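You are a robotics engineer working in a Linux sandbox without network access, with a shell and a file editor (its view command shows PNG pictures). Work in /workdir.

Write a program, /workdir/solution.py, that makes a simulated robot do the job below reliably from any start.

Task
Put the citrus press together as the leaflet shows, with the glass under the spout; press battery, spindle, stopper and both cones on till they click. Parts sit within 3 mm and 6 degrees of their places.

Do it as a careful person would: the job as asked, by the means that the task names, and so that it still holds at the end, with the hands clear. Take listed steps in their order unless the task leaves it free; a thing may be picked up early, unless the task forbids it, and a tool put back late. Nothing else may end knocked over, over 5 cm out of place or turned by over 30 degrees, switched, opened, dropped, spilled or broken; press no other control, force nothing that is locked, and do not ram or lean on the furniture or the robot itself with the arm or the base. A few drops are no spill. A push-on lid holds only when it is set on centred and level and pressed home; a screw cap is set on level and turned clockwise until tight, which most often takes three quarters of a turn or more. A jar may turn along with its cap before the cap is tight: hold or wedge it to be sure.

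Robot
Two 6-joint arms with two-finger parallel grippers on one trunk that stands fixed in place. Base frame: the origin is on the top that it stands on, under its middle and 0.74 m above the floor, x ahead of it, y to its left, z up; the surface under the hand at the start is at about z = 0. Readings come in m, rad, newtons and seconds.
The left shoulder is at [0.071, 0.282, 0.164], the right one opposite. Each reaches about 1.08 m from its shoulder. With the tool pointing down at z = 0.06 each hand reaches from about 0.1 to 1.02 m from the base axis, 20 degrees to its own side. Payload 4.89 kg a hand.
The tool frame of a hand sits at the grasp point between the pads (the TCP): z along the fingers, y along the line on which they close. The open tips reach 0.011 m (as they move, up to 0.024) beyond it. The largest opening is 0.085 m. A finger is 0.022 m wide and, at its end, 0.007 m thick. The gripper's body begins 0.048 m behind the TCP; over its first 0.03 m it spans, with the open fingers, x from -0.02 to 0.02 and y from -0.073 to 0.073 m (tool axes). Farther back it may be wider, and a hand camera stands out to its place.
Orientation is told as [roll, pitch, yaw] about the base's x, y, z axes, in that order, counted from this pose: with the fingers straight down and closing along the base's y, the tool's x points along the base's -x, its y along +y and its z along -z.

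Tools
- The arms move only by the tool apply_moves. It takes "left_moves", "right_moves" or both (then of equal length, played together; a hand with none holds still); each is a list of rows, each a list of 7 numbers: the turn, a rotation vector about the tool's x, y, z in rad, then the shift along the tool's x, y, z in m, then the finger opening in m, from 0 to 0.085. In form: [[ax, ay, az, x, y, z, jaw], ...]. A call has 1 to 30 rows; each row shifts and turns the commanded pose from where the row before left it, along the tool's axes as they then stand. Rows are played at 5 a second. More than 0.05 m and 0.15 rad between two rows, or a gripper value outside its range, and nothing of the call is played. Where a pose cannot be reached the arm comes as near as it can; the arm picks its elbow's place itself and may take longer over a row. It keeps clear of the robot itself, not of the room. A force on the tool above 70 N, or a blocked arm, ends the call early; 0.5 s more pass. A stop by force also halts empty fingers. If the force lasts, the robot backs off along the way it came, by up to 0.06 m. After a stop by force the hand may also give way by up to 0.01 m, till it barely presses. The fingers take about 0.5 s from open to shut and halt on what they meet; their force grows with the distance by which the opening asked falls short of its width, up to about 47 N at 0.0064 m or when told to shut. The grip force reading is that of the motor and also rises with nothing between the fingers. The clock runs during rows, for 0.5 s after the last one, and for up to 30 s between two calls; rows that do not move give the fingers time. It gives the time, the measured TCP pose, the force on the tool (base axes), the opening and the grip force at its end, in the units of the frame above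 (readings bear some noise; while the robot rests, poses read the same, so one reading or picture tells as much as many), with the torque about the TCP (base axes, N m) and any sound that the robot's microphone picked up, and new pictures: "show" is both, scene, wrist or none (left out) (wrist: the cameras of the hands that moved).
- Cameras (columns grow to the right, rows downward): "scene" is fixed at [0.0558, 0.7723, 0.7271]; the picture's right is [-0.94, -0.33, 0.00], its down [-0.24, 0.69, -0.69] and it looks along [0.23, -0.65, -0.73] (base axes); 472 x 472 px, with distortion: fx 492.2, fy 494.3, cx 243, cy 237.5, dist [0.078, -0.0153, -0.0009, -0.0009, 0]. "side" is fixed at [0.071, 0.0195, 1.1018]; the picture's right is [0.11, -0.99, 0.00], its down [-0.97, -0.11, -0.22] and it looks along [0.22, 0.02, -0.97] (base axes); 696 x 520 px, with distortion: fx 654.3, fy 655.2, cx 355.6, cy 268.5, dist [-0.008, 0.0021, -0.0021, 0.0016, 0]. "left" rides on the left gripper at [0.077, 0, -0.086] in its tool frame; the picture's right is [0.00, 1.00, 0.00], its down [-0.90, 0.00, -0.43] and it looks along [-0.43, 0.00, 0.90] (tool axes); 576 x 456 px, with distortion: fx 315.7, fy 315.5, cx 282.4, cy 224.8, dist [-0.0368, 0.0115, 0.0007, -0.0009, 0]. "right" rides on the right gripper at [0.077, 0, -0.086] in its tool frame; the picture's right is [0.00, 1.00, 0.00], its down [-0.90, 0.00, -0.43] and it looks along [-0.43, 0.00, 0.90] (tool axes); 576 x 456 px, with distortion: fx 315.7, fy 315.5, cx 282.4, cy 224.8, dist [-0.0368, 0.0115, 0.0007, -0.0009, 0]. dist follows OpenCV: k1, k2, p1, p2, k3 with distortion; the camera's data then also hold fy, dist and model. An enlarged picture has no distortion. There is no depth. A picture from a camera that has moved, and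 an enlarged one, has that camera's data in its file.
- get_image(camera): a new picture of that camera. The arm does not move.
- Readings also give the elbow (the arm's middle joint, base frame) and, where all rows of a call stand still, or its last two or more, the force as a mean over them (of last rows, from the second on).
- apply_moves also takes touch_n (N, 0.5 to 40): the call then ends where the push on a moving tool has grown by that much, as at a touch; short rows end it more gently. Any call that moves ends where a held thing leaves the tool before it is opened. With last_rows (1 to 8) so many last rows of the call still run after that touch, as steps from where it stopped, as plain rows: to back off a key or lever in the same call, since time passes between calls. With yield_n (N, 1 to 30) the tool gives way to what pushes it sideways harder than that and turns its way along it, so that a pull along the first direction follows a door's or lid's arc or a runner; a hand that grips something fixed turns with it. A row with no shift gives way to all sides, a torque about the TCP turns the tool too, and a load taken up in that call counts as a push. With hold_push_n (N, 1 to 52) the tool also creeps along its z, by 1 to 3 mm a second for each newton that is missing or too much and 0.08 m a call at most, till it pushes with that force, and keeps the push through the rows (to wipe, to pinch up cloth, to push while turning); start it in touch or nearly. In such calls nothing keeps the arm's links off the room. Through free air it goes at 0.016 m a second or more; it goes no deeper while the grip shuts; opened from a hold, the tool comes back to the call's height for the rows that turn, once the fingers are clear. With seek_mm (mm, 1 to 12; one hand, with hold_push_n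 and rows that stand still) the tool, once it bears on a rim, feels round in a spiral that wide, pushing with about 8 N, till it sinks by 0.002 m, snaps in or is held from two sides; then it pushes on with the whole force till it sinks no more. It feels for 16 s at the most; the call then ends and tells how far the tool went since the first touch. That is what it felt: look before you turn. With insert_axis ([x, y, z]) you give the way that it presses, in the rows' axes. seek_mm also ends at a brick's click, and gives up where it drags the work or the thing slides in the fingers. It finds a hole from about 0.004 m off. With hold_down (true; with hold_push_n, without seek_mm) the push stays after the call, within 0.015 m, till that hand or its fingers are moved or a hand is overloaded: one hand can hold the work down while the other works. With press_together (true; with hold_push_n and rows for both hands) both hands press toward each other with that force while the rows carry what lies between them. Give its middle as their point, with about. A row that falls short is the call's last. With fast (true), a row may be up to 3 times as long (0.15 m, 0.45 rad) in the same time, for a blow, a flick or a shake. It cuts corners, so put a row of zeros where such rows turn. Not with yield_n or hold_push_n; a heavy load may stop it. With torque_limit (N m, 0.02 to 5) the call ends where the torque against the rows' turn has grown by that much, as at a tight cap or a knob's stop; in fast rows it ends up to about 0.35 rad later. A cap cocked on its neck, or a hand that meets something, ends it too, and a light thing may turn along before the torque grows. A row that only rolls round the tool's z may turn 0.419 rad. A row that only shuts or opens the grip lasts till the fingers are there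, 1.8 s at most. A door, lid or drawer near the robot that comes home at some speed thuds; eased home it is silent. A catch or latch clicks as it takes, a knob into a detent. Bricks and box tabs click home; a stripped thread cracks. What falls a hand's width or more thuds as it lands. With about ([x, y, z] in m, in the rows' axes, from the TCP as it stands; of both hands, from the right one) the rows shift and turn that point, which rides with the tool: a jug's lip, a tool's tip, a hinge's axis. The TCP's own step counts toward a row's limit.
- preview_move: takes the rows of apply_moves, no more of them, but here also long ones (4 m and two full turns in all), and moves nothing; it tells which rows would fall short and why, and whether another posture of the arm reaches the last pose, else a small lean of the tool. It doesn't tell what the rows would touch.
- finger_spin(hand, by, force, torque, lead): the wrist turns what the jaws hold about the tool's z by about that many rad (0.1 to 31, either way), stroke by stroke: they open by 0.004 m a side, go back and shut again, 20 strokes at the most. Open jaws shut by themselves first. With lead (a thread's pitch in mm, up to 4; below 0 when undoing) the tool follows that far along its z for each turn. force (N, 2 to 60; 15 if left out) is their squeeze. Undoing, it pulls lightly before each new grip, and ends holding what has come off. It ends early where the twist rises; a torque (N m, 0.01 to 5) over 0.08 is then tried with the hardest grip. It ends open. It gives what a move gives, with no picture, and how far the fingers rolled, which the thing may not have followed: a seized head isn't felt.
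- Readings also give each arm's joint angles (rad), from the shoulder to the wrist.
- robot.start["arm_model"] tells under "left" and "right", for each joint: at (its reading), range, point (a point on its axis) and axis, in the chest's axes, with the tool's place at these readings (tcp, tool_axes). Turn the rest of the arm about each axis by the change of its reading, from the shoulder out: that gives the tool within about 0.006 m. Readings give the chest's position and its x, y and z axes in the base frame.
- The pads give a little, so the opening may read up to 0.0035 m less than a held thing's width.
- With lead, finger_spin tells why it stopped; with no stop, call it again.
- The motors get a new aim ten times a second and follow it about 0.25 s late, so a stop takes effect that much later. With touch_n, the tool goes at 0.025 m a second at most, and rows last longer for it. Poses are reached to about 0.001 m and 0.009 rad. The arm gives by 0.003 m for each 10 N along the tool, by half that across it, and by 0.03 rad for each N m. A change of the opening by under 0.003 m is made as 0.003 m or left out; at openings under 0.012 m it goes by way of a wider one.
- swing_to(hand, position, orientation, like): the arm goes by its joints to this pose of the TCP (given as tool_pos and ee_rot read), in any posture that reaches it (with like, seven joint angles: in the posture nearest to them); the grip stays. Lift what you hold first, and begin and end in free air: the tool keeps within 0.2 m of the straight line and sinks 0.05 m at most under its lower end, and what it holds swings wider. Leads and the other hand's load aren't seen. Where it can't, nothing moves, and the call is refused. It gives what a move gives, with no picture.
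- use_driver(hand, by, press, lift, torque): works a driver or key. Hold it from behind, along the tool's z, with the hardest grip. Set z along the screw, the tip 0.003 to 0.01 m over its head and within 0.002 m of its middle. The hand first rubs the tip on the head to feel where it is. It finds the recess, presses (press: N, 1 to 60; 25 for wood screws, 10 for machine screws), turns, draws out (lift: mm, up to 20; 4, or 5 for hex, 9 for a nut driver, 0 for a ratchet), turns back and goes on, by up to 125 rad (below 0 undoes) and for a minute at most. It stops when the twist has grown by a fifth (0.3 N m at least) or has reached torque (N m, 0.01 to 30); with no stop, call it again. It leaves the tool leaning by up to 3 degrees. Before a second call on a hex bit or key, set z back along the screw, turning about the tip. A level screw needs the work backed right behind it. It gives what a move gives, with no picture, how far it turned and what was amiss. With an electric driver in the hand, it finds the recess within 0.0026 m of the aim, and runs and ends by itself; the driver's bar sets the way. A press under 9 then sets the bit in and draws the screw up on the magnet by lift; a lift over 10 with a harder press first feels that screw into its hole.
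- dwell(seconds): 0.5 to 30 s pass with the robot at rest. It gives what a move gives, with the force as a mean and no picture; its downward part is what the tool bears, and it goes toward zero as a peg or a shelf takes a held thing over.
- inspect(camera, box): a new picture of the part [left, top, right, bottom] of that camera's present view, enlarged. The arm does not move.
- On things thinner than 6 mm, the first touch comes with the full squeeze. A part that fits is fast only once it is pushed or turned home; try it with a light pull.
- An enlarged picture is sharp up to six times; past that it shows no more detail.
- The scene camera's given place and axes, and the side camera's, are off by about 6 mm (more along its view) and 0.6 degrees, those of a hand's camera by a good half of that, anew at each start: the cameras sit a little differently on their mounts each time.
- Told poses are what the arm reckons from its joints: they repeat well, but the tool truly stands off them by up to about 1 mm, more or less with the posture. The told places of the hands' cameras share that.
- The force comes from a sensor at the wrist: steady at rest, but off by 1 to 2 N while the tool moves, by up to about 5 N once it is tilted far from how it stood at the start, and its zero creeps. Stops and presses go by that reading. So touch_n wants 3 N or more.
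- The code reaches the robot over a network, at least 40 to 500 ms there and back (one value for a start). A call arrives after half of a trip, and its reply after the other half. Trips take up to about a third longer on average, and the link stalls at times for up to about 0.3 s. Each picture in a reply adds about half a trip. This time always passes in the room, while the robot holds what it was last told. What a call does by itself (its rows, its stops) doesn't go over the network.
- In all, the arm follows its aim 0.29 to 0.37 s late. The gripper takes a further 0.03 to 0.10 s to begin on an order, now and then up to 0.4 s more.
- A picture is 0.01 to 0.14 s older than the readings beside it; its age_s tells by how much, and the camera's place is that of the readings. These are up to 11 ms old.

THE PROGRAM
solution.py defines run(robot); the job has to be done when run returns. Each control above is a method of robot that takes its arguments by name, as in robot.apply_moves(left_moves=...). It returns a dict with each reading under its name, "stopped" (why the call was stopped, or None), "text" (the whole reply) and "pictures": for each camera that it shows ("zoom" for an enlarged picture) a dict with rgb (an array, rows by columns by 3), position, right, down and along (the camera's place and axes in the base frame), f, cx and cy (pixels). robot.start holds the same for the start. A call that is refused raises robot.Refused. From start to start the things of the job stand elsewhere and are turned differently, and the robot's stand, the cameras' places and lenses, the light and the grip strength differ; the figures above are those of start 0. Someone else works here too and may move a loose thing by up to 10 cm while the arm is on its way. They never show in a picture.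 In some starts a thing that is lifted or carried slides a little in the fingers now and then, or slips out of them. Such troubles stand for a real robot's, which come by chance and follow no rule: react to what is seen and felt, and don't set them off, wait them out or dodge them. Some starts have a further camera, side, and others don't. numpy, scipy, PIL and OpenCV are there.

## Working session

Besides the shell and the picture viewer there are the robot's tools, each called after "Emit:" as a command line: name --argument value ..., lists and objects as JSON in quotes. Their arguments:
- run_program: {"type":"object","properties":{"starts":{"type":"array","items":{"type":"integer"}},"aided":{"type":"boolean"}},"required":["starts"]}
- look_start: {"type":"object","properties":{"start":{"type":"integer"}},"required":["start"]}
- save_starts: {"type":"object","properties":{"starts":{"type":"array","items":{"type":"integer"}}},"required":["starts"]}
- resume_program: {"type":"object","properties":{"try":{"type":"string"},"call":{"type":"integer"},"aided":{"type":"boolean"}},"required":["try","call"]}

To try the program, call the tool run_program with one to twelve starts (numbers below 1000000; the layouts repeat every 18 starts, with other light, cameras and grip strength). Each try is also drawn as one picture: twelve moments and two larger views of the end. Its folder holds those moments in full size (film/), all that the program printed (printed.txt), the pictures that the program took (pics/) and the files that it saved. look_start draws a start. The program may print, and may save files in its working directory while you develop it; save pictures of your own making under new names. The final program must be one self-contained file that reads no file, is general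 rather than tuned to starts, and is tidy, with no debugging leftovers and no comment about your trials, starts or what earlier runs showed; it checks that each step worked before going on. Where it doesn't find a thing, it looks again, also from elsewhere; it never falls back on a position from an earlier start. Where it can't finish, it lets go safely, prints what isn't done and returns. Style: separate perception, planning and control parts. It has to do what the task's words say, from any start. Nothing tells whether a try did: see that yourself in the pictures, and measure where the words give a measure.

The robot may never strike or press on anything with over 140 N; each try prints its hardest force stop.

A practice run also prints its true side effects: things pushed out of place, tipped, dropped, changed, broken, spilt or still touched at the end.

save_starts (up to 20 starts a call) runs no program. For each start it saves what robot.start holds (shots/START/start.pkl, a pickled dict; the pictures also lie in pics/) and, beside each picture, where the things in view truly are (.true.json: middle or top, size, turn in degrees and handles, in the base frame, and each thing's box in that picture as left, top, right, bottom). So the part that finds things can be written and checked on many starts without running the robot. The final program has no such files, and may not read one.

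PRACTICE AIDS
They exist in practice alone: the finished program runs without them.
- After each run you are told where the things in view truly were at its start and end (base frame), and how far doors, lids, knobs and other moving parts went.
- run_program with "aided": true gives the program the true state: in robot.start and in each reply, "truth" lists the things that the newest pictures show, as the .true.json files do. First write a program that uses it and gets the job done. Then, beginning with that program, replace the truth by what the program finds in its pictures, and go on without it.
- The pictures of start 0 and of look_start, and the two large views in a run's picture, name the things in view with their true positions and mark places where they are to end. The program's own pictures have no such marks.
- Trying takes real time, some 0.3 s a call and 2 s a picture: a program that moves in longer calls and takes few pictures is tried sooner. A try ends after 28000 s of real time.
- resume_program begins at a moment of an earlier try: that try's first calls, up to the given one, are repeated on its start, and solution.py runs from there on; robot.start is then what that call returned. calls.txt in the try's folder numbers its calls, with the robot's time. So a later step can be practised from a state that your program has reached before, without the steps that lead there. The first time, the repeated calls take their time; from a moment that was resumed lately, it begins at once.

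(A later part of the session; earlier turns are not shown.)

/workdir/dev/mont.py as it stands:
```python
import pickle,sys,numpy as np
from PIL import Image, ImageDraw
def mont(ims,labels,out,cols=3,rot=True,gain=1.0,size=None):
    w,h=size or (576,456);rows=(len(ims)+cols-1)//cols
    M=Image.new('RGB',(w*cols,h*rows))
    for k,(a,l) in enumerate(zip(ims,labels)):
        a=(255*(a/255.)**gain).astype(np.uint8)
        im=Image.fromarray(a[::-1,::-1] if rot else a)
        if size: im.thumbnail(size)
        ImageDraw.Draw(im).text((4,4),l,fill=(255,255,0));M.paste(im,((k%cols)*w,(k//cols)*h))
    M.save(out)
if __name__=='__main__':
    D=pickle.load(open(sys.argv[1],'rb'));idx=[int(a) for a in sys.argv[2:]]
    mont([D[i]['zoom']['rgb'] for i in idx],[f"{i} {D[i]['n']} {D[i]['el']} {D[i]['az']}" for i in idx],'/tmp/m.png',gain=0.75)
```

```bash
cd /workdir; cat dev/s5_control.py dev/s6_job.py; cat dev/dev.py dev/load.py dev/h.py dev/vm.py dev/data.py dev/r
```

```text
# ======================================================================================
# Control: one arm with its gripper and its camera
# ======================================================================================

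class Setback(Exception):
    """A step didn't go as planned; it may be tried again."""


class Arm:
    ROW_SHIFT, ROW_TURN = 0.048, 0.145

    def __init__(self, robot, hand, chain):
        self.robot, self.hand, self.chain = robot, hand, chain
        self.mount, self.lens = Mount(), robot.start["pictures"][hand]
        self.jaw, self.load = JAW_MAX, None
        self.heard_click = False
        self.note(robot.start)
        self.aim = self.pose

    def note(self, reply):
        self.reply = reply
        turn = Rotation.from_euler("xyz", reply[f"{self.hand}_ee_rot"]).as_matrix()
        self.pose = frame(reply[f"{self.hand}_tool_pos"], turn @ DOWN)
        self.joints = np.delete(np.array(reply[f"{self.hand}_joint angles"], float), 2)
        self.force = np.array(reply[f"{self.hand}_force"], float)
        self.opening = reply[f"{self.hand}_opening"]
        self.heard_click |= any(word in str(reply.get("heard")) for word in ("snap", "click"))
        return reply

    def play(self, poses, **options):
        """Command a run of tool poses, one a row. Returns why it was stopped, or None."""
        for first in range(0, len(poses), 30):
            rows = []
            for pose in poses[first:first + 30]:
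                step = inv(self.aim) @ pose
                rows.append([*rotvec(step[:3, :3]).tolist(), *step[:3, 3].tolist(), float(self.jaw)])
                self.aim = pose
            reply = self.note(self.robot.apply_moves(**{f"{self.hand}_moves": rows}, **options))
            trace(self, rows, options, reply)  # DEV
            distance, angle = gap(self.aim, self.pose)
            if reply["stopped"] or distance > 0.02 or angle > 0.1:
                self.aim = self.pose
                return reply["stopped"] or "the arm fell short"
        return None

    def line(self, goal, step=ROW_SHIFT, **options):
        distance, angle = gap(self.aim, goal)
        count = max(1, math.ceil(distance / step), math.ceil(angle / self.ROW_TURN))
        return self.play([between(self.aim, goal, (k + 1) / count) for k in range(count)], **options)

    def feel(self, goal, force=6.0, step=5 * MM):
        """Go straight to goal, slowly, and stop at a touch."""
        return self.line(goal, step, touch_n=force)

    def push_down(self, force, **options):
        """Bear straight down with a force, from a touch."""
        return self.play([self.aim] * 4, hold_push_n=force, insert_axis=(-self.aim[2, :3]).tolist(), **options)

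    def follow(self, postures, goal):
        """Go through postures by the joints and end at the tool pose goal."""
        corners = [self.joints, *postures]
        fine = self.chain.forward(np.concatenate([np.linspace(a, b, 2 + int(np.abs(b - a).max() / 0.008))
                                                  for a, b in zip(corners, corners[1:])]))
        poses = [self.aim]
        for last, pose in zip(fine, [*fine[1:], goal]):
            distance, angle = gap(poses[-1], pose)
            if distance > self.ROW_SHIFT or angle > self.ROW_TURN:
                poses.append(last)
        return self.play(poses[1:] + [goal])

    def set_jaw(self, opening):
        self.jaw = min(max(opening, 0.0), JAW_MAX)
        return self.play([self.aim] * 2)

    def rest(self):
        """Stand still until the readings are steady."""
        self.play([self.aim] * 2)
        self.aim = self.pose

    def look(self, points=None, masked=True):
        """A picture that just holds these points; without any, of all that the fingers leave open."""
        self.rest()
        height, width = self.lens["rgb"].shape[:2]
        size = np.array([width, height], float)
        low, high = size * [0.16, 0], size * [0.83, 0.667]
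        if points is not None:
            local = apply(inv(self.pose @ self.mount.pose), points)
            pixels = local[:, :2] / np.maximum(local[:, 2:], 0.02) * self.lens["f"] + [self.lens["cx"], self.lens["cy"]]
            low, high = np.clip(pixels.min(0) - 22, 0, size), np.clip(pixels.max(0) + 22, 0, size)
        span = size * max(((high - low) / size).max(), 0.25)
        corner = np.clip((low + high - span) / 2, 0, size - span)
        reply = self.robot.inspect(camera=self.hand, box=[int(v) for v in (*corner, *(corner + span))])
        return View(reply["pictures"]["zoom"], self.mount, self.pose, self.opening if masked else None)


# ======================================================================================
# The job
# ======================================================================================

# Where the left camera looks for an overview: y of the target, azimuth, elevation, distance.
STATIONS = ((0.26, 180, 85, 0.48), (0.26, 105, 73, 0.47), (0.26, 265, 62, 0.47), (0.26, 180, 106, 0.48),
            (0.0, 180, 80, 0.48), (0.0, 92, 60, 0.47))
SEARCH_ORDER = ("small cone", "large cone", "battery", "seal ring", "stopper", "collector", "sieve", "drip dish",
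                "dust cover", "spindle", "glass")


def refit(shape, start, views, tight, loose, hiders=()):
    """Fit a shape that has most likely stayed near start, but may have moved."""
    near, far = (fit(shape, start, views, twists, hiders) for twists in (tight, loose))
    return fit(shape, far.pose, views, tight, hiders) if far.score > 1.12 * near.score + 0.01 else near


class Job:
    def __init__(self, robot):
        self.world = World()
        self.planner = Planner(self.world, robot.start)
        self.arms = {hand: Arm(robot, hand, self.planner.chains[hand]) for hand in HANDS}

    # ---- getting about

    def go(self, arm, goal):
        other = self.arms[other_hand(arm.hand)]
        posture = arm.chain.inverse(goal)[0]
        route = None if np.isnan(posture[0]) else self.planner.route(
            arm.hand, arm.joints, posture, arm.opening, arm.load, other.joints)
        if route is None:
            raise Setback("no free way for the arm")
        stop = arm.follow(route, goal)
        if stop:
            raise Setback(stop)

    def park(self, arm):
        if effort(arm.joints, PARKED) > 0.1:
            self.go(arm, arm.chain.forward(PARKED)[0])

    def take_turn(self, hand):
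        self.park(self.arms[other_hand(hand)])
        return self.arms[hand]

    # ---- finding things

    def overview(self, hand):
        arm, side, views = self.take_turn(hand), 1 if hand == "left" else -1, []
        for y, azimuth, elevation, distance in STATIONS:
            target = np.array([0.32, y if side > 0 or not y else -y - 0.07, 0])
            self.go(arm, looking_at(target, side * math.radians(azimuth), math.radians(elevation), distance))
            views.append(arm.look())
            if not arm.mount.anchored:
                fingers = arm.look(apply(arm.pose, PAD_EDGES.points), masked=False)
                arm.mount.anchor(fingers)
                snap([fingers], [(PAD_EDGES, fingers.tool)], "pads")  # DEV
        return views

    def known(self, without=()):
        """What has been found and may hide things, as shapes with their poses."""
        return [thing for thing in self.world.obstacles(without) if thing[0] is not BOARD and thing[0] is not STAND]

    def survey(self):
        world, views = self.world, []
        for arm in self.arms.values():
            arm.line(shifted(arm.pose, 0.1 * Z))
        for arm in self.arms.values():
            arm.follow([PARKED], arm.chain.forward(PARKED)[0])
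        for hand in HANDS:
            own = self.overview(hand)
            self.arms[hand].mount.align(own)
            views += own
        keep(views, "survey")  # DEV
        world.base = find_base(views).pose
        world.boards = find_boards(views, world.press())
        world.leaflet = find_leaflet(views, world.press())
        world.right_end = min([world.right_end] + [board[1, 3] - 0.36 for board in world.boards])
        for name in SEARCH_ORDER:
            if name == "spindle":
                world.sockets = find_sockets(views, self.known(), world.boards)
            found = find_part(PART[name], views, self.known())
            world.loose[name] = found.pose
            log(name, found.score, where(found.pose))  # DEV

    def examine(self, arm, shape, pose, hiders, count=2):
        """Close pictures of a shape from different sides."""
        views = []
        for tool in self.planner.viewpoints(arm.hand, arm.joints, shape, pose, count, 0.19 + shape.radius / 2,
                                            arm.opening, hiders):
            self.go(arm, tool)
            views.append(arm.look(apply(pose, shape.points)))
        return views

    # ---- taking a part

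    def pick(self, part):
        """Take a loose part with the grasp that gets it on best. Returns the arm and the transfer."""
        world, hiders = self.world, self.known(without=[part.name])
        transfer = GraspPlanner(self.planner, part).plan(world.loose[part.name])
        if transfer is None:
            raise Setback("no way to take it")
        arm = self.take_turn(transfer.hand)
        arm.jaw = JAW_MAX
        views = self.examine(arm, part.shape, world.loose[part.name], hiders)
        found = settle(part, world.loose[part.name], views, hiders)
        log("close look", found.score, where(found.pose), change(world.loose[part.name], found.pose))  # DEV
        snap(views, [(part.shape, found.pose)], part.name + " look")  # DEV
        if found.score < SURE:
            raise Setback("it isn't where it was")
        world.loose[part.name] = pose = found.pose
        transfer = GraspPlanner(self.planner, part).plan(pose, [arm.hand])
        if transfer is None:
            raise Setback("no way to take it")
        log("plan", show_transfer(transfer))  # DEV
        arm.jaw = transfer.opening
        self.go(arm, backed(transfer.pick, APPROACH))
        view = arm.look(apply(pose, part.shape.points))
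        check = fit(part.shape, pose, [view], freedom((1, 1, 0.3), (0, 0, 1)), hiders)
        log("pre-grasp", check.score, change(pose, check.pose))  # DEV
        snap([view], [(part.shape, check.pose)], part.name + " pre")  # DEV
        if check.score < 0.6 * SURE:
            raise Setback("it isn't where it was")
        grasp = check.pose @ inv(pose) @ transfer.pick
        stop = arm.feel(grasp)
        if stop and gap(arm.pose, grasp)[0] > 3 * MM:
            arm.line(backed(grasp, APPROACH))
            raise Setback("the fingers met something")
        width = transfer.grip.width * MM
        arm.set_jaw(width - transfer.grip.squeeze * MM)
        in_tool = inv(arm.pose) @ check.pose
        in_tool = shifted(in_tool, (inv(transfer.pick) @ pose - in_tool)[1, 3] * Y)
        shape = part.shape
        if part.soft:
            shape = Shape(Oval(shape.solids[0], arm.opening / width), tints=shape.tints)
            in_tool = in_tool @ frame(axes=rot((heading(in_tool[1, :3]) - np.pi / 2) * Z))
        arm.load = Load(part, shape, in_tool)
        del world.loose[part.name]
        stop = arm.line(shifted(arm.aim, LIFT * Z), 0.012)
        if stop:
            raise Setback(stop)
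        return arm, transfer

    def look_at_load(self, arm, view):
        """Measure anew how the part lies in the fingers."""
        load, axes = arm.load, view.tool[:3, :3]
        found = refit(load.shape, view.tool @ load.in_tool, [view], freedom((1, 0.6, 0.7), (1, 2, 1), axes),
                      freedom((5, 1, 5), (3, 10, 4), axes))
        log("in hand", found.score, found.count, change(load.in_tool, inv(view.tool) @ found.pose))  # DEV
        if found.score < 0.3 * SURE:
            snap([view], [(load.shape, found.pose)], "lost")  # DEV
            raise Setback("it isn't in the hand")
        load.in_tool = inv(view.tool) @ found.pose

    # ---- putting it on

    def seat_seen(self, part, views, hiders):
        """The part's seat, from the part that takes it as the views show that."""
        world = self.world
        fitted = [(PART[name].shape, world.base @ pose) for name, pose in world.fitted.items()]
        found = refit(BASE, world.base, views, freedom((1.5, 1.5, 1), (0, 0, 0.7)), freedom((6, 6, 1), (0, 0, 4)),
                      fitted + hiders)
        log("base", found.score, found.count, change(world.base, found.pose))  # DEV
        world.base = found.pose
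        if part.onto == "base":
            return seat_pose(part, world.base)
        taker = PART[part.onto]
        others = [thing for thing in world.press() if thing[0] is not taker.shape]
        found = fit(taker.shape, world.base @ world.fitted[taker.name], views, freedom((1, 1, 0.5), (0, 0, 1)),
                    others + hiders)
        log(taker.name, found.score, found.count, change(world.base @ world.fitted[taker.name], found.pose))  # DEV
        return found.pose @ frame((np.array(part.seat) - taker.seat) * MM)

    def tool_for(self, arm, seat):
        """The tool pose, turned least from the present one, that has the held part in its seat."""
        part, in_tool = arm.load.part, arm.load.in_tool
        held = arm.pose @ in_tool
        if part.turns_over and held[2, 2] < 0:
            held = held @ frame(part.height * Z, DOWN)
        if part.symmetry:
            goal = min(alike_poses(part, seat), key=lambda pose: gap(pose, held)[1])
        else:
            goal = frame(seat[:3, 3], rot(turn_between(held[:3, 2], seat[:3, 2])) @ held[:3, :3])
        return goal @ inv(held) @ arm.pose

    def insert(self, arm, transfer):
        part, views = arm.load.part, []
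        high, hover, clear = way_in(part, self.world.base)
        self.go(arm, raised(transfer.place, high))
        for offset in (hover, clear):
            held = apply(arm.pose @ arm.load.in_tool, part.shape.points)
            near = apply(seat_pose(part, self.world.base), part.shape.points * [1, 1, 0])
            views.append(arm.look(np.r_[held, near, apply(self.world.base, BASE.solids[2].corners())]))
            self.look_at_load(arm, views[-1])
            loads = [(arm.load.shape, view.tool @ arm.load.in_tool) for view in views]
            seat = self.seat_seen(part, views, loads)
            snap(views[-1:], self.world.press() + loads[-1:], part.name + " hover")  # DEV
            goal = self.tool_for(arm, seat)
            if arm.feel(raised(goal, offset)):
                raise Setback("it met something on its way in")
        arm.heard_click = False
        stop = arm.feel(raised(goal, (part.entry + 0.3 if part.soft else -8) * MM * Z), 6, 3 * MM)
        log("touch", bool(stop), "at", (arm.pose - goal)[:3, 3] / MM, "force", arm.force)  # DEV
        if not part.soft and arm.pose[2, 3] - goal[2, 3] > (4 if part.clicks else 2) * MM:
            arm.push_down(25 if part.clicks else 9, seek_mm=4)
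            log("seek", "at", (arm.pose - goal)[:3, 3] / MM, arm.heard_click)  # DEV
        if part.clicks:
            for force in (15, 25, 40, 40):
                if not arm.heard_click:
                    arm.feel(shifted(arm.aim, -0.02 * Z), force, 2 * MM)
                    log("press", force, "at", (arm.pose - goal)[:3, 3] / MM, "force", arm.force, arm.heard_click)  # DEV
        self.let_go(arm, transfer)
        self.world.fitted[part.name] = inv(self.world.base) @ seat

    def let_go(self, arm, transfer):
        arm.set_jaw(transfer.grip.release)
        arm.load = None
        arm.line(backed(arm.aim, APPROACH), 0.012)

    def put_down(self, arm, transfer):
        part = arm.load.part
        self.go(arm, raised(transfer.place, LIFT * Z))
        view = arm.look(apply(arm.pose @ arm.load.in_tool, part.shape.points))
        self.look_at_load(arm, view)
        snap([view], [(part.shape, view.tool @ arm.load.in_tool)], part.name + " held")  # DEV
        goal = self.tool_for(arm, transfer.rest)
        arm.line(raised(goal, 0.012 * Z), 0.015)
        stop = arm.feel(raised(goal, -5 * MM * Z), 4, 2 * MM)
        log("down", stop, "at", (arm.pose - goal)[:3, 3] / MM, "force", arm.force)  # DEV
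        self.world.loose[part.name] = arm.pose @ arm.load.in_tool
        self.let_go(arm, transfer)

    def verify(self, arm, part):
        world = self.world
        others = [thing for thing in self.known() if thing[0] is not part.shape]
        pose = world.base @ world.fitted[part.name]
        views = self.examine(arm, part.shape, pose, others)
        found = refit(part.shape, pose, views, freedom((1, 1, 2), (1, 1, 2)), freedom((4, 4, 6), (7, 7, 5)), others)
        world.fitted[part.name] = inv(world.base) @ found.pose
        log("seated", found.score, where(world.fitted[part.name]))  # DEV
        snap(views, [(part.shape, found.pose)], part.name + " seated")  # DEV

    def assemble(self, part):
        log("=====", part.name)  # DEV
        while part.name not in self.world.fitted:
            arm, transfer = self.pick(part)
            if transfer.rest is None:
                self.insert(arm, transfer)
                self.verify(arm, part)
            else:
                self.put_down(arm, transfer)


def run(robot):
    job = Job(robot)
    try:
        job.survey()
        for part in PARTS:
            job.assemble(part)
    except Setback as setback:
        print("Not done:", setback)
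    finish_dev(job)  # DEV


import pickle, time as _time
np.set_printoptions(precision=2, suppress=True, linewidth=170)
_LOG = open("log.txt", "w", buffering=1); _TR = open("trace.txt", "w", buffering=1); _N = [0, 0, 0.0]; _KEPT = []; _T0 = _time.time()
def log(*a):
    print("%4d %5.0f" % (_N[1], _N[2]), *["%.2f" % x if isinstance(x, (float, np.floating)) else x for x in a], file=_LOG)
def trace(arm, rows, options, reply):
    _N[1] += 1; _N[2] = reply["time"]
    extra = {k: v for k, v in reply.items() if not k.startswith(("left", "right", "chest", "stopped ")) and k not in ("text", "pictures", "time") and v is not None}
    if "stopped" in extra: extra["stopped"] = extra["stopped"].replace("the force on the tool changed by as much as was asked; the commanded pose now lies on the row's line, as far along as the tool got", "touch")
    print(_N[1], arm.hand, len(rows), options, "jaw %.1f open %.1f grip %.0f" % (arm.jaw / MM, arm.opening / MM, reply[arm.hand + "_grip_force"]),
          "pos", arm.pose[:3, 3] / MM, "err", (arm.pose - arm.aim)[:3, 3] / MM, "F", arm.force, extra or "", file=_TR)
def where(p): return "%s tilt %.1f yaw %.1f" % (p[:3, 3] / MM, np.degrees(angle_between(p[:3, 2], Z)), np.degrees(heading(p[:3, 0])))
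def change(a, b): return "d%s r%s" % (((b - a)[:3, 3] / MM).round(1), np.degrees(rotvec(b[:3, :3] @ a[:3, :3].T)).round(1))
def show_transfer(t): return "%s %.1f w%d open %.0f tilt %.0f/%.0f %s" % (t.hand, t.cost, t.grip.width, t.opening / MM, np.degrees(np.arccos(min(1, -t.pick[2, 2]))), np.degrees(np.arccos(min(1, -t.place[2, 2]))), "seat" if t.rest is None else "rest " + where(t.rest))
def keep(views, label, things=()):
    _KEPT.append(dict(label=label, things=[(next((p.name for p in PARTS if p.shape is s), "base" if s is BASE else "?"), T) for s, T in things],
                      views=[dict(png=cv2.imencode(".png", v.rgb)[1], f=v.focal, c=v.centre, mount=v.mount.pose, tool=v.tool, opening=v.opening) for v in views]))
def snap(views, things, label):
    keep(views, label, things)
    for v in views:
        im = v.rgb.copy(); im[v.open_area == 0] = im[v.open_area == 0] * 0.8 + [30, 0, 30]
        for sh, T in things:
            for p in v.outline(sh, T, max(0.0012, sh.radius / 35), [t for t in things if t[0] is not sh]).pixels:
                cv2.circle(im, (int(p[0] * 8), int(p[1] * 8)), 6, (0, 255, 0), -1, cv2.LINE_AA, 3)
        _N[0] += 1; cv2.imwrite("v%03d_%s.jpg" % (_N[0], label.replace(" ", "_")), im[::-1, ::-1, ::-1])
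def finish_dev(job):
    log("real time", _time.time() - _T0); pickle.dump(_KEPT, open("kept.pkl", "wb"))
import sys,types,pickle,time
def load(*files):
    m=types.ModuleType('sol');sys.modules['sol']=m
    for f in files: exec(compile(open('/workdir/dev/'+f).read(),f,'exec'),m.__dict__)
    return m
import glob,os
M=load(*[os.path.basename(f) for f in sorted(glob.glob('/workdir/dev/s[1-9]*_*.py'))])
globals().update({k:v for k,v in M.__dict__.items() if not k.startswith('__')})
from data import *
np.set_printoptions(precision=2,suppress=True,linewidth=170)
def survey_views(s):
    mounts={h:Mount() for h in HANDS};V=[];out=pickle.load(open('/workdir/dev/mounts.pkl','rb'))
    for d in survey(s): v=View(d['p'],mounts[d['h']],d['T'],d['jaw']);v.h=d['h'];V.append(v)
    for h in HANDS: mounts[h].pose=CAMERA_MOUNT@out[s,h,'tool',0][0]
    return V
M.log=M.snap=M.keep=M.change=M.where=M.show_transfer=lambda *a,**k:None
def draw(v,things,col=(0,255,0),im=None):
    im=v.rgb.copy() if im is None else im
    for sh,T in things:
        for p in v.outline(sh,T,max(0.0015,sh.radius/40)).pixels: cv2.circle(im,(int(p[0]*8),int(p[1]*8)),5,col,-1,cv2.LINE_AA,3)
    return im
ORDER=['small cone','large cone','battery','seal ring','stopper','collector','sieve','drip dish','dust cover','S','spindle','glass']
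def survey_world(s,fresh=False):
    f=f'/tmp/world{s}.pkl'
    w=World()
    if os.path.exists(f) and not fresh: w.__dict__.update(pickle.load(open(f,'rb')));return w
    V=survey_views(s);w.base=find_base(V).pose
    known=w.press();w.boards=find_boards(V,known);w.leaflet=find_leaflet(V,known);known.append((LEAFLET,w.leaflet))
    for n in ORDER:
        if n=='S': w.sockets=find_sockets(V,known,w.boards);known+=[(SOCKET,p) for p in w.sockets];continue
        w.loose[n]=find_part(PART[n],V,known).pose;known.append((PART[n].shape,w.loose[n]))
    w.right_end=min(-0.58,min(b[1,3] for b in w.boards)-0.36)
    pickle.dump(w.__dict__,open(f,'wb'));return w
def start_of(s): return pickle.load(open(f'/workdir/shots/{s%18}/start.pkl','rb'))
def kept(run):
    K=pickle.load(open(glob.glob(f'/workdir/runs/*{run}*/kept.pkl')[-1],'rb'))
    for k in K:
        V=[]
        for d in k['views']:
            m=Mount();m.pose=d['mount']
            V.append(View(dict(rgb=cv2.imdecode(d['png'],1),f=d['f'],cx=d['c'][0],cy=d['c'][1]),m,d['tool'],d['opening']))
        k['views']=V
    return K
def where(p): return "%s tilt %.1f yaw %.1f" % (p[:3, 3] / MM, np.degrees(angle_between(p[:3, 2], Z)), np.degrees(heading(p[:3, 0])))
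def show(ims,cols=2,f='/tmp/m.png'):
    ims=[i[::-1,::-1] for i in ims]
    while len(ims)%cols: ims.append(0*ims[0])
    cv2.imwrite(f,np.vstack([np.hstack(ims[i:i+cols]) for i in range(0,len(ims),cols)])[...,::-1])

def harness(robot, hand):
    st = pickle.load(open("/workdir/shots/11/start.pkl", "rb"))
    class R:
        start = {**st, **{k: v for k, v in robot.start.items() if k != "pictures"}}
        def __getattr__(s, k): return getattr(robot, k)
    return Arm(R(), hand, Chain(hand, st))
# vm.py RUN first last | RUN n n n ... : montage of debug pictures
import sys,glob,os
from PIL import Image,ImageDraw
import numpy as np
d=glob.glob(f'/workdir/runs/*{sys.argv[1]}*')[-1];fs=sorted(glob.glob(d+'/v*.jpg'));sel=[]
for a in sys.argv[2:]:
    if a[0].isdigit():
        lo,hi=(a.split('-')*2)[:2];sel+=[f for f in fs if int(lo)<=int(os.path.basename(f)[1:4])<=int(hi)]
    else: sel+=[f for f in fs if a in os.path.basename(f)]
n=len(sel);cols=min(n,2) if n<=4 else 3 if n<=9 else 4 if n<=16 else 5;w=576 if cols<3 else 1500//cols;h=w*456//576
M=Image.new('RGB',(w*cols,h*((n+cols-1)//cols)))
for k,f in enumerate(sel):
    a=np.asarray(Image.open(f))/255.;im=Image.fromarray((255*a**0.8).astype(np.uint8));im.thumbnail((w,h));ImageDraw.Draw(im).text((3,3),os.path.basename(f)[:-4],fill=(255,255,0));M.paste(im,(k%cols*w,k//cols*h))
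M.save('/tmp/m.png')
import pickle,glob,json,numpy as np
NAMES={'citrus press base':'base','drip dish':'drip dish','juice glass':'glass','seal ring':'seal ring','juice collector':'collector','pulp sieve':'sieve','dust cover':'dust cover','battery':'battery','drive spindle':'spindle','spout stopper':'stopper','small cone':'small cone','large cone':'large cone','citrus press leaflet':'leaflet'}
def survey(s): return pickle.load(open(glob.glob(f'/workdir/runs/00[45]_start{s}/survey.pkl')[0],'rb'))
def truth(s):
    T={}
    for f in glob.glob(f'/workdir/shots/{s%18}/pics/000_*.true.json'):
        for t in json.load(open(f))['things']:
            T[NAMES.get(t['name']) or ('lboard' if t['centre'][1]>0 else 'rboard')]=t
    return T
#!/bin/bash
cd /workdir/dev; OMP_NUM_THREADS=1 PYTHONPATH=/workdir/dev:$PYTHONPATH python3 "$@"
```

```bash
cd /workdir; cat dev/t.py dev/t2.py dev/t3.py; ls runs runs/013_start29 | head -80; cat runs/013_start29/log.txt | head -230
```

```text
from load import *
from mont import mont
ORDER=['small cone','large cone','battery','seal ring','stopper','collector','sieve','drip dish','dust cover','S','spindle','glass']
for s in map(int,sys.argv[1:]):
    V=survey_views(s);T=truth(s);t0=time.time();w=World()
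    b=find_base(V);w.base=b.pose
    print(s,'base %.2f'%b.score,(apply(b.pose,[.021,0,.053])-T['base']['centre'])/MM,round(np.degrees(wrap(heading(b.pose[:3,0])-np.radians(T['base']['yaw']))),1),end=' ')
    known=w.press();w.boards=find_boards(V,known);w.leaflet=find_leaflet(V,known)
    print('boards',[((p[:2,3]-T.get('lboard' if p[1,3]>0 else 'rboard',{'centre':p[:2,3]})['centre'][:2])/MM).round() for p in w.boards],'leaflet',None if w.leaflet is None else ((apply(w.leaflet,LEAFLET.middle)-T['leaflet']['centre'])/MM).round(),'t%.1f'%(time.time()-t0),end='\n   ')
    known+=[(LEAFLET,w.leaflet)] if w.leaflet is not None else []
    for n in ORDER:
        if n=='S': w.sockets=find_sockets(V,known,w.boards);known+=[(SOCKET,p) for p in w.sockets];print('S',len(w.sockets),end=' ');continue
        p=PART[n];t=T[n];f=find_part(p,V,known)
        w.loose[n]=f.pose;known.append((p.shape,f.pose));e=(apply(f.pose,p.shape.middle)-t['centre'])/MM;tl=np.degrees(angle_between(f.pose[:3,2],Z))
        if n=='seal ring': tl=min(tl,180-tl)
        print(n[:3],'%.2f'%f.score,*(('BAD',e.round(),'tilt %.0f/%d'%(tl,t['tilt'])) if np.abs(e).max()>4.5 or abs(tl-t['tilt'])>6 else ()),end=' ')
    print('t%.0f'%(time.time()-t0),flush=True)
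    mont([draw(v,w.obstacles()[1:]) for v in V],['']*12,f'/tmp/d{s}.png',cols=4,size=(480,380))
from load import *
for s in map(int,sys.argv[1:]):
    w=survey_world(s);T=truth(s);pl=Planner(w,start_of(s));print(s,end=' ')
    for p in PARTS:
        t0=time.time();pose=w.loose[p.name]
        if np.abs(apply(pose,p.shape.middle)-T[p.name]['centre']).max()>0.005: print('WRONG',end=' ')
        o=''
        for k in range(4):
            t=GraspPlanner(pl,p).plan(pose)
            o+='NONE' if t is None else '%s%.1f %d/%d%s'%(t.hand[0],t.cost,np.degrees(np.arccos(min(1,-t.pick[2,2]))),np.degrees(np.arccos(min(1,-t.place[2,2]))),'' if t.opening-t.grip.width*MM>0.012 else 'n')
            if t is None or t.rest is None: break
            pose=t.rest;o+='>'
        if t is None or t.cost>2 or k: print(p.name[:3],o,'(%.0fs)'%(time.time()-t0) if time.time()-t0>4 else '',end='|')
        del w.loose[p.name];w.fitted[p.name]=frame(np.array(p.seat)*MM)
    print(flush=True)
from load import *
def diag(s,name,k=0):
    w=survey_world(s);pl=Planner(w,start_of(s));gp=GraspPlanner(pl)
    for p in PARTS:
        if p.name==name: break
        del w.loose[p.name];w.fitted[p.name]=frame(np.array(p.seat)*MM)
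    pose=w.loose[name];print(s,name,pose[:3,3]*1000,'low',apply(pose,p.shape.points)[:,2].min()*1000,len(grasps_of(p)));ob=w.obstacles(without=[name])
    g=grasps_of(p)[k]
    for lab,ps in (('pick',alike_poses(p,pose)),('seat',alike_poses(p,seat_pose(p,w.base)))):
        t=ps@g.in_part
        print(lab,'hand',(pl.hand_slack(t,g.width,ob)*1000).round().astype(int))
        for h in HANDS: print('  ',h,(pl.posture_slack(h,t,ob)[1]*1000).round().astype(int))
diag(20,'small cone');diag(29,'large cone');diag(28,'drip dish');diag(18,'seal ring');diag(31,'small cone')
runs:
002_start11
003_start8
004_start18
004_start19
004_start20
004_start21
004_start22
004_start23
004_start24
004_start25
004_start26
005_start27
005_start28
005_start29
005_start30
005_start31
005_start32
005_start33
005_start34
005_start35
006_start18
007_start29
008_start29
009_start29
010_start29
011_start29
012_start29
013_start29

runs/013_start29:
calls.txt
film
film.png
kept.pkl
log.txt
pics
printed.txt
solution.py
trace.txt
v001_pads.jpg
v002_pads.jpg
v003_battery_look.jpg
v004_battery_look.jpg
v005_battery_pre.jpg
v006_battery_hover.jpg
v007_battery_hover.jpg
v008_battery_seated.jpg
v009_battery_seated.jpg
v010_drip_dish_look.jpg
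v011_drip_dish_look.jpg
v012_drip_dish_pre.jpg
v013_drip_dish_hover.jpg
v014_drip_dish_hover.jpg
v015_drip_dish_seated.jpg
v016_drip_dish_seated.jpg
v017_glass_look.jpg
v018_glass_look.jpg
v019_glass_pre.jpg
v020_glass_hover.jpg
v021_glass_hover.jpg
v022_glass_seated.jpg
v023_glass_seated.jpg
v024_spindle_look.jpg
v025_spindle_look.jpg
v026_spindle_pre.jpg
v027_spindle_hover.jpg
v028_spindle_hover.jpg
v029_spindle_seated.jpg
v030_spindle_seated.jpg
v031_seal_ring_look.jpg
v032_seal_ring_look.jpg
v033_seal_ring_pre.jpg
v034_seal_ring_hover.jpg
v035_seal_ring_hover.jpg
v036_seal_ring_seated.jpg
v037_seal_ring_seated.jpg
v038_collector_look.jpg
v039_collector_look.jpg
v040_collector_pre.jpg
   7    12 pads 0.89 d[ 2.  -0.8 -1.8] r[ 0.1  0.  -0.1]
  17    37 align 475 0.99 d[-1.9  1.   0.5] r[-0.2 -0.   0.1]
  21    46 pads 0.91 d[-1.3 -1.5  4.4] r[-0. -0.  0.]
  31    71 align 516 0.64 d[ 1.2  2.  -6.2] r[0.1 0.1 0. ]
  31    71 small cone 0.57 [ 304.94 -242.4     8.84] tilt 0.0 yaw 0.0
  31    71 large cone 0.50 [ 209.07 -265.97    7.59] tilt 12.9 yaw 0.3
  31    71 battery 0.45 [ 269.26 -489.2     9.76] tilt 0.0 yaw 89.8
  31    71 seal ring 0.69 [243.5  276.47   9.08] tilt 0.0 yaw -0.0
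  31    71 stopper 0.76 [257.36  61.61   8.31] tilt 0.0 yaw -0.0
  31    71 collector 0.72 [396.7  150.19   8.96] tilt 0.0 yaw -178.9
  31    71 sieve 0.59 [399.95 305.37   8.11] tilt 0.0 yaw -0.0
  31    71 drip dish 0.62 [ 242.38 -369.9     9.  ] tilt 0.0 yaw -0.0
  31    71 dust cover 0.45 [ 402.07 -291.79   12.16] tilt 0.0 yaw -0.0
  31    71 spindle 0.34 [269.47 230.96  19.8 ] tilt 96.0 yaw -144.5
  31    71 glass 0.43 [ 454.15 -466.37    9.81] tilt 0.0 yaw -0.0
  31    71 ===== battery
  35   112 close look 0.50 [ 269.85 -488.62    8.98] tilt 0.0 yaw 90.2 d[ 0.6  0.6 -0.8] r[ 0.  -0.   0.4]
  35   112 plan right 0.9 w40 open 55 tilt 10/10 seat
  37   121 pre-grasp 0.78 d[-0.6  0.6 -0.2] r[-0.   0.  -0.2]
  42   132 in hand 0.61 66 d[ 0.6  0.1 -0.1] r[-0.1  0.4  0.1]
  42   132 base 0.58 82 d[-0.  -0.5  0.8] r[ 0.   0.  -0.2]
  44   136 in hand 0.47 65 d[-0.1  0.1  0. ] r[-0.1  0.   0. ]
  44   136 base 0.58 139 d[0.2 0.  0.1] r[ 0.   0.  -0.1]
  46   139 touch True at [ 0.46  0.07 27.84] force [0.  0.  0.5]
  47   158 seek at [ 0.56 -0.03 -0.96] True
  53   173 seated 0.35 [-75.01  -0.6   14.51] tilt 1.3 yaw 0.4
  53   173 ===== drip dish
  58   190 close look 0.75 [ 243.41 -370.22    8.87] tilt 0.0 yaw -0.0 d[ 1.  -0.3 -0.1] r[ 0. -0.  0.]
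  58   190 plan left 3.4 w66 open 81 tilt 8/8 seat
  60   194 pre-grasp 0.77 d[-1.  -0.1  0.1] r[ 0. -0.  0.]
  65   208 in hand 0.63 224 d[ 0.2  0.4 -0.1] r[ 0.1  0.  -0. ]
  65   208 base 0.56 69 d[ 0.6  0.9 -0.6] r[0.  0.  0.5]
  67   213 in hand 0.71 222 d[ 0.2 -0.1 -0.2] r[-0.1  0.2  0. ]
  67   213 base 0.57 103 d[ 0.3  0.1 -0.2] r[0.  0.  0.1]
  69   216 touch True at [ 0.03  0.09 -0.12] force [0.6 1.3 0.8]
  75   229 seated 0.70 [100.56   0.    12.1 ] tilt 0.2 yaw -0.0
  75   229 ===== glass
  80   247 close look 0.70 [ 454.92 -466.06    9.68] tilt 0.0 yaw -0.0 d[ 0.8  0.3 -0.1] r[-0. -0. -0.]
  80   247 plan right 0.6 w55 open 70 tilt 0/0 seat
  82   254 pre-grasp 0.67 d[-0.   0.1  0.1] r[ 0. -0. -0.]
  87   266 in hand 0.49 169 d[ 0.2  0.1 -0. ] r[ 0.1  0.  -0. ]
  87   266 base 0.43 108 d[-1.4 -1.1  1.1] r[ 0.   0.  -0.3]
  87   266 drip dish 0.58 250 d[ 1.  -0.4 -0.1] r[-0. -0.  0.]
  89   271 in hand 0.45 170 d[-0.4  0.   0.1] r[ 0.  -0.3 -0. ]
  89   271 base 0.45 187 d[-0.3 -0.   0.5] r[ 0.   0.  -0.1]
  89   271 drip dish 0.58 501 d[ 1.1 -0.4 -0.4] r[0. 0. 0.]
  91   275 touch True at [ 0.41  0.1  -0.93] force [0.2 0.2 1.6]
  97   287 seated 0.57 [98.91  0.01 13.97] tilt 0.0 yaw 0.0
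  97   287 ===== spindle
 102   309 close look 0.59 [270.21 230.8   21.04] tilt 96.0 yaw -144.6 d[ 0.7 -0.2  1.2] r[0.1 0.  0.5]
 102   309 plan left 5.8 w10 open 25 tilt 26/70 seat
 104   320 pre-grasp 0.65 d[-0.2  0.4 -0.1] r[0.  0.  0.1]
 109   333 in hand 0.62 67 d[0.1 0.6 0.2] r[ 0.1  0.4 -0.2]
 109   333 base 0.75 66 d[ 1.2  1.4 -1.6] r[0.  0.  0.1]
 111   338 in hand 0.61 70 d[-0.2 -0.   0.1] r[ 0.2  0.1 -0.4]
 111   338 base 0.67 187 d[-0.  -0.1 -0. ] r[ 0.  0. -0.]
 113   342 touch True at [0.42 0.24 0.77] force [3.2 2.5 3.5]
 114   344 press 15 at [ 1.82  0.64 -1.63] force [ 6.8  3.3 -2.2] True
 120   358 seated 0.76 [-0.16  0.31 88.54] tilt 0.1 yaw -0.0
 120   358 ===== seal ring
 125   374 close look 0.72 [243.8  275.56   9.23] tilt 0.0 yaw -0.0 d[ 0.3 -0.9  0.2] r[-0. -0. -0.]
 125   374 plan right 2.3 w38 open 53 tilt 0/0 seat
 127   379 pre-grasp 0.75 d[-0.6 -0.1  0.1] r[-0. -0.  0.]
 132   390 in hand 0.61 166 d[0.8 0.2 1.1] r[-0.  -0.5 -0. ]
 132   390 base 0.70 157 d[-0.8 -0.8  0.7] r[ 0.   0.  -0.1]
 134   395 in hand 0.14 156 d[ 3.4  0.1 -0.6] r[1.4 3.7 3.1]
 134   395 base 0.71 262 d[-0.  -0.1  0. ] r[ 0.  0. -0.]
 136   398 touch False at [-0.43 -0.09  8.82] force [-1.  -0.3  5.7]
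 142   410 seated 0.77 [ -1.9    0.71 102.25] tilt 8.5 yaw 0.0
 142   410 ===== collector
 146   422 close look 0.79 [395.8  148.57   9.57] tilt 0.0 yaw -179.3 d[-0.9 -1.6  0.6] r[-0.   0.  -0.4]
 146   422 plan right 0.6 w3 open 20 tilt 0/0 seat
 148   426 pre-grasp 0.82 d[0.5 0.8 0.5] r[0. 0. 0.]
 153   437 in hand 0.70 156 d[-0.4 -0.2  0.2] r[0.1 0.  0.4]
 153   437 base 0.59 156 d[-0.3 -0.3  0.4] r[ 0.  0. -0.]
 155   442 in hand 0.72 156 d[ 0.1 -0.2 -0.1] r[0.1 0.1 0.1]
 155   442 base 0.56 289 d[0.1 0.  0.9] r[ 0.  0. -0.]
 157   445 touch True at [ 0.29 -0.32 -1.13] force [ 0.4 -0.5  1.6]
 163   458 seated 0.81 [-0.23  0.19 98.84] tilt 0.2 yaw -0.1
 163   458 ===== stopper
 168   476 close look 0.92 [257.69  61.42   9.68] tilt 0.0 yaw -0.0 d[ 0.3 -0.2  1.4] r[ 0.  0. -0.]
 168   476 plan left 1.2 w20 open 35 tilt 0/0 seat
 170   483 pre-grasp 0.96 d[-0.   0.5 -0. ] r[ 0.  0. -0.]
 175   492 in hand 0.78 47 d[-0.4  0.4  0.5] r[ 0.  -0.4  0. ]
 175   492 base 0.61 76 d[ 0.4  1.3 -0. ] r[0.  0.  0.4]
 175   492 collector 0.67 84 d[ 0.3 -0.4 -0.1] r[-0.   0.  -0.2]
 177   497 in hand 0.83 52 d[0.1 0.1 0.1] r[-0.1  0.5 -0. ]
 177   497 base 0.62 134 d[ 0.1 -0.1 -0.3] r[0.  0.  0.1]
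 177   497 collector 0.67 113 d[ 0.3 -0.5 -0.1] r[ 0.   0.  -0.2]
 179   501 touch True at [ 0.26 -0.29  1.61] force [ 0.  -0.6  2. ]
 180   503 press 15 at [ 0.36 -0.49  1.61] force [ 0.  -0.5  2.7] False
 181   505 press 25 at [ 0.26 -0.09  0.11] force [0.1 0.  1.3] True
 187   518 seated 0.89 [ 79.29   0.81 101.3 ] tilt 0.3 yaw -0.3
 187   518 ===== sieve
 191   528 close look 0.61 [399.59 304.79   9.03] tilt 0.0 yaw -0.0 d[-0.4 -0.6  0.9] r[-0. -0.  0.]
 191   528 plan left 0.6 w3 open 20 tilt 0/0 seat
 193   532 pre-grasp 0.64 d[0.3 0.7 0.2] r[-0. -0.  0.]
 198   543 in hand 0.50 219 d[-0.8  1.1  0.5] r[-0.5 -0.1  0. ]
 198   543 base 0.61 97 d[0.5 0.2 0.2] r[ 0.   0.  -0.3]
 198   543 collector 0.70 72 d[ 0.2 -0.3  0.1] r[-0.   0.   0.3]
 200   547 in hand 0.53 222 d[-0.   0.   0.2] r[-0.1 -0.1  0. ]
 200   547 base 0.62 183 d[-0.  -0.1  0.6] r[ 0.   0.  -0.2]
 200   547 collector 0.68 115 d[ 0.1 -0.2  0.1] r[0.  0.  0.4]
 202   552 touch True at [ 0.75 -0.28 -0.18] force [-0.1 -0.4  0.8]
 208   564 seated 0.57 [ -1.21   0.86 117.62] tilt 0.3 yaw 0.3
 208   564 ===== small cone
 213   582 close look 0.66 [ 304.79 -242.32    9.75] tilt 0.0 yaw 0.0 d[-0.1  0.1  0.9] r[ 0. -0.  0.]
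 213   582 plan right 0.6 w42 open 57 tilt 0/0 seat
 215   589 pre-grasp 0.66 d[-0.   0.4  0. ] r[ 0. -0.  0.]
 220   599 in hand 0.50 85 d[ 0.4  0.4 -0. ] r[-0.3 -1.3 -0. ]
 220   599 base 0.60 95 d[-0.9 -1.4 -0.2] r[ 0.   0.  -0.1]
 222   604 in hand 0.60 86 d[-0.7 -0.1 -0.5] r[ 0.7 -6.8  0.2]
 222   604 base 0.61 170 d[0.  0.  0.3] r[0. 0. 0.]
 224   607 touch True at [ 0.14  0.58 21.48] force [ 1.   0.1 -0.8]
 225   613 seek at [-0.36  0.38  0.38] True
 231   625 seated 0.52 [  0.23  -0.02 123.9 ] tilt 0.5 yaw -0.0
 231   625 ===== large cone
 235   638 close look 0.57 [ 208.43 -265.29    7.73] tilt 12.6 yaw 0.0 d[-0.6  0.7  0.1] r[2.9 0.  0.4]
 235   638 plan right 1.7 w57 open 72 tilt 14/24 seat
 237   643 pre-grasp 0.25 d[ 1.1  0.2 -0. ] r[-0.  0.  0.]
 242   653 in hand 0.37 56 d[0.6 0.2 0.2] r[-0.1  0.6 -0. ]
 242   653 base 0.39 38 d[ 1.1 -0.6 -0.3] r[ 0.   0.  -0.2]
 242   653 small cone 0.00 0 d[0. 0. 0.] r[0. 0. 0.]
 244   658 in hand 0.26 55 d[ 0.1 -0.1  0. ] r[ 0. -0.  0.]
 244   658 base 0.40 74 d[ 0.4 -0.6 -0.2] r[ 0.   0.  -0.4]
 244   658 small cone 0.00 0 d[0. 0. 0.] r[0. 0. 0.]
 246   663 touch True at [-0.88  0.91  1.56] force [1.  3.8 0.3]
 247   664 press 15 at [-0.28  1.11  0.96] force [0.8 3.1 2.7] False
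 248   667 press 25 at [-0.18  1.31  0.06] force [0.  2.5 3.4] False
 249   670 press 40 at [-0.18  2.21 -5.54] force [0.4 3.3 2. ] True
 255   682 seated 0.17 [  1.51  -0.43 126.94] tilt 0.7 yaw -0.0
 255   682 ===== dust cover
 259   692 close look 0.48 [ 401.07 -291.04   11.78] tilt 1.1 yaw -0.0 d[-1.   0.8 -0.4] r[ 1.  -0.6  0. ]
 259   692 plan right 0.5 w20 open 35 tilt 7/8 seat
 261   697 pre-grasp 0.57 d[ 1.1  0.  -0.2] r[-0.   0.  -0.1]
 266   707 in hand 0.58 90 d[ 0.2 -0.7 -0.2] r[0.9 2.4 0.1]
 266   707 base 0.67 101 d[-1.4  1.  -0.6] r[0.  0.  0.6]
 266   707 sieve 0.47 241 d[-0.2  2.2  1.1] r[ 0. -0.  0.]
 268   712 in hand 0.59 90 d[ 0.  -0.  -0.1] r[0.2 0.1 0. ]
 268   712 base 0.65 187 d[-0.1  0.2 -0.3] r[0.  0.  0.1]
 268   712 sieve 0.47 473 d[-0.2  1.9  1.5] r[-0. -0.  0.]
 270   715 touch True at [0.48 0.94 1.65] force [ 1.3 -0.5  0. ]
 276   728 seated 0.50 [  0.8   -0.91 137.69] tilt 1.1 yaw 0.4
 276   728 real time 662.60
```

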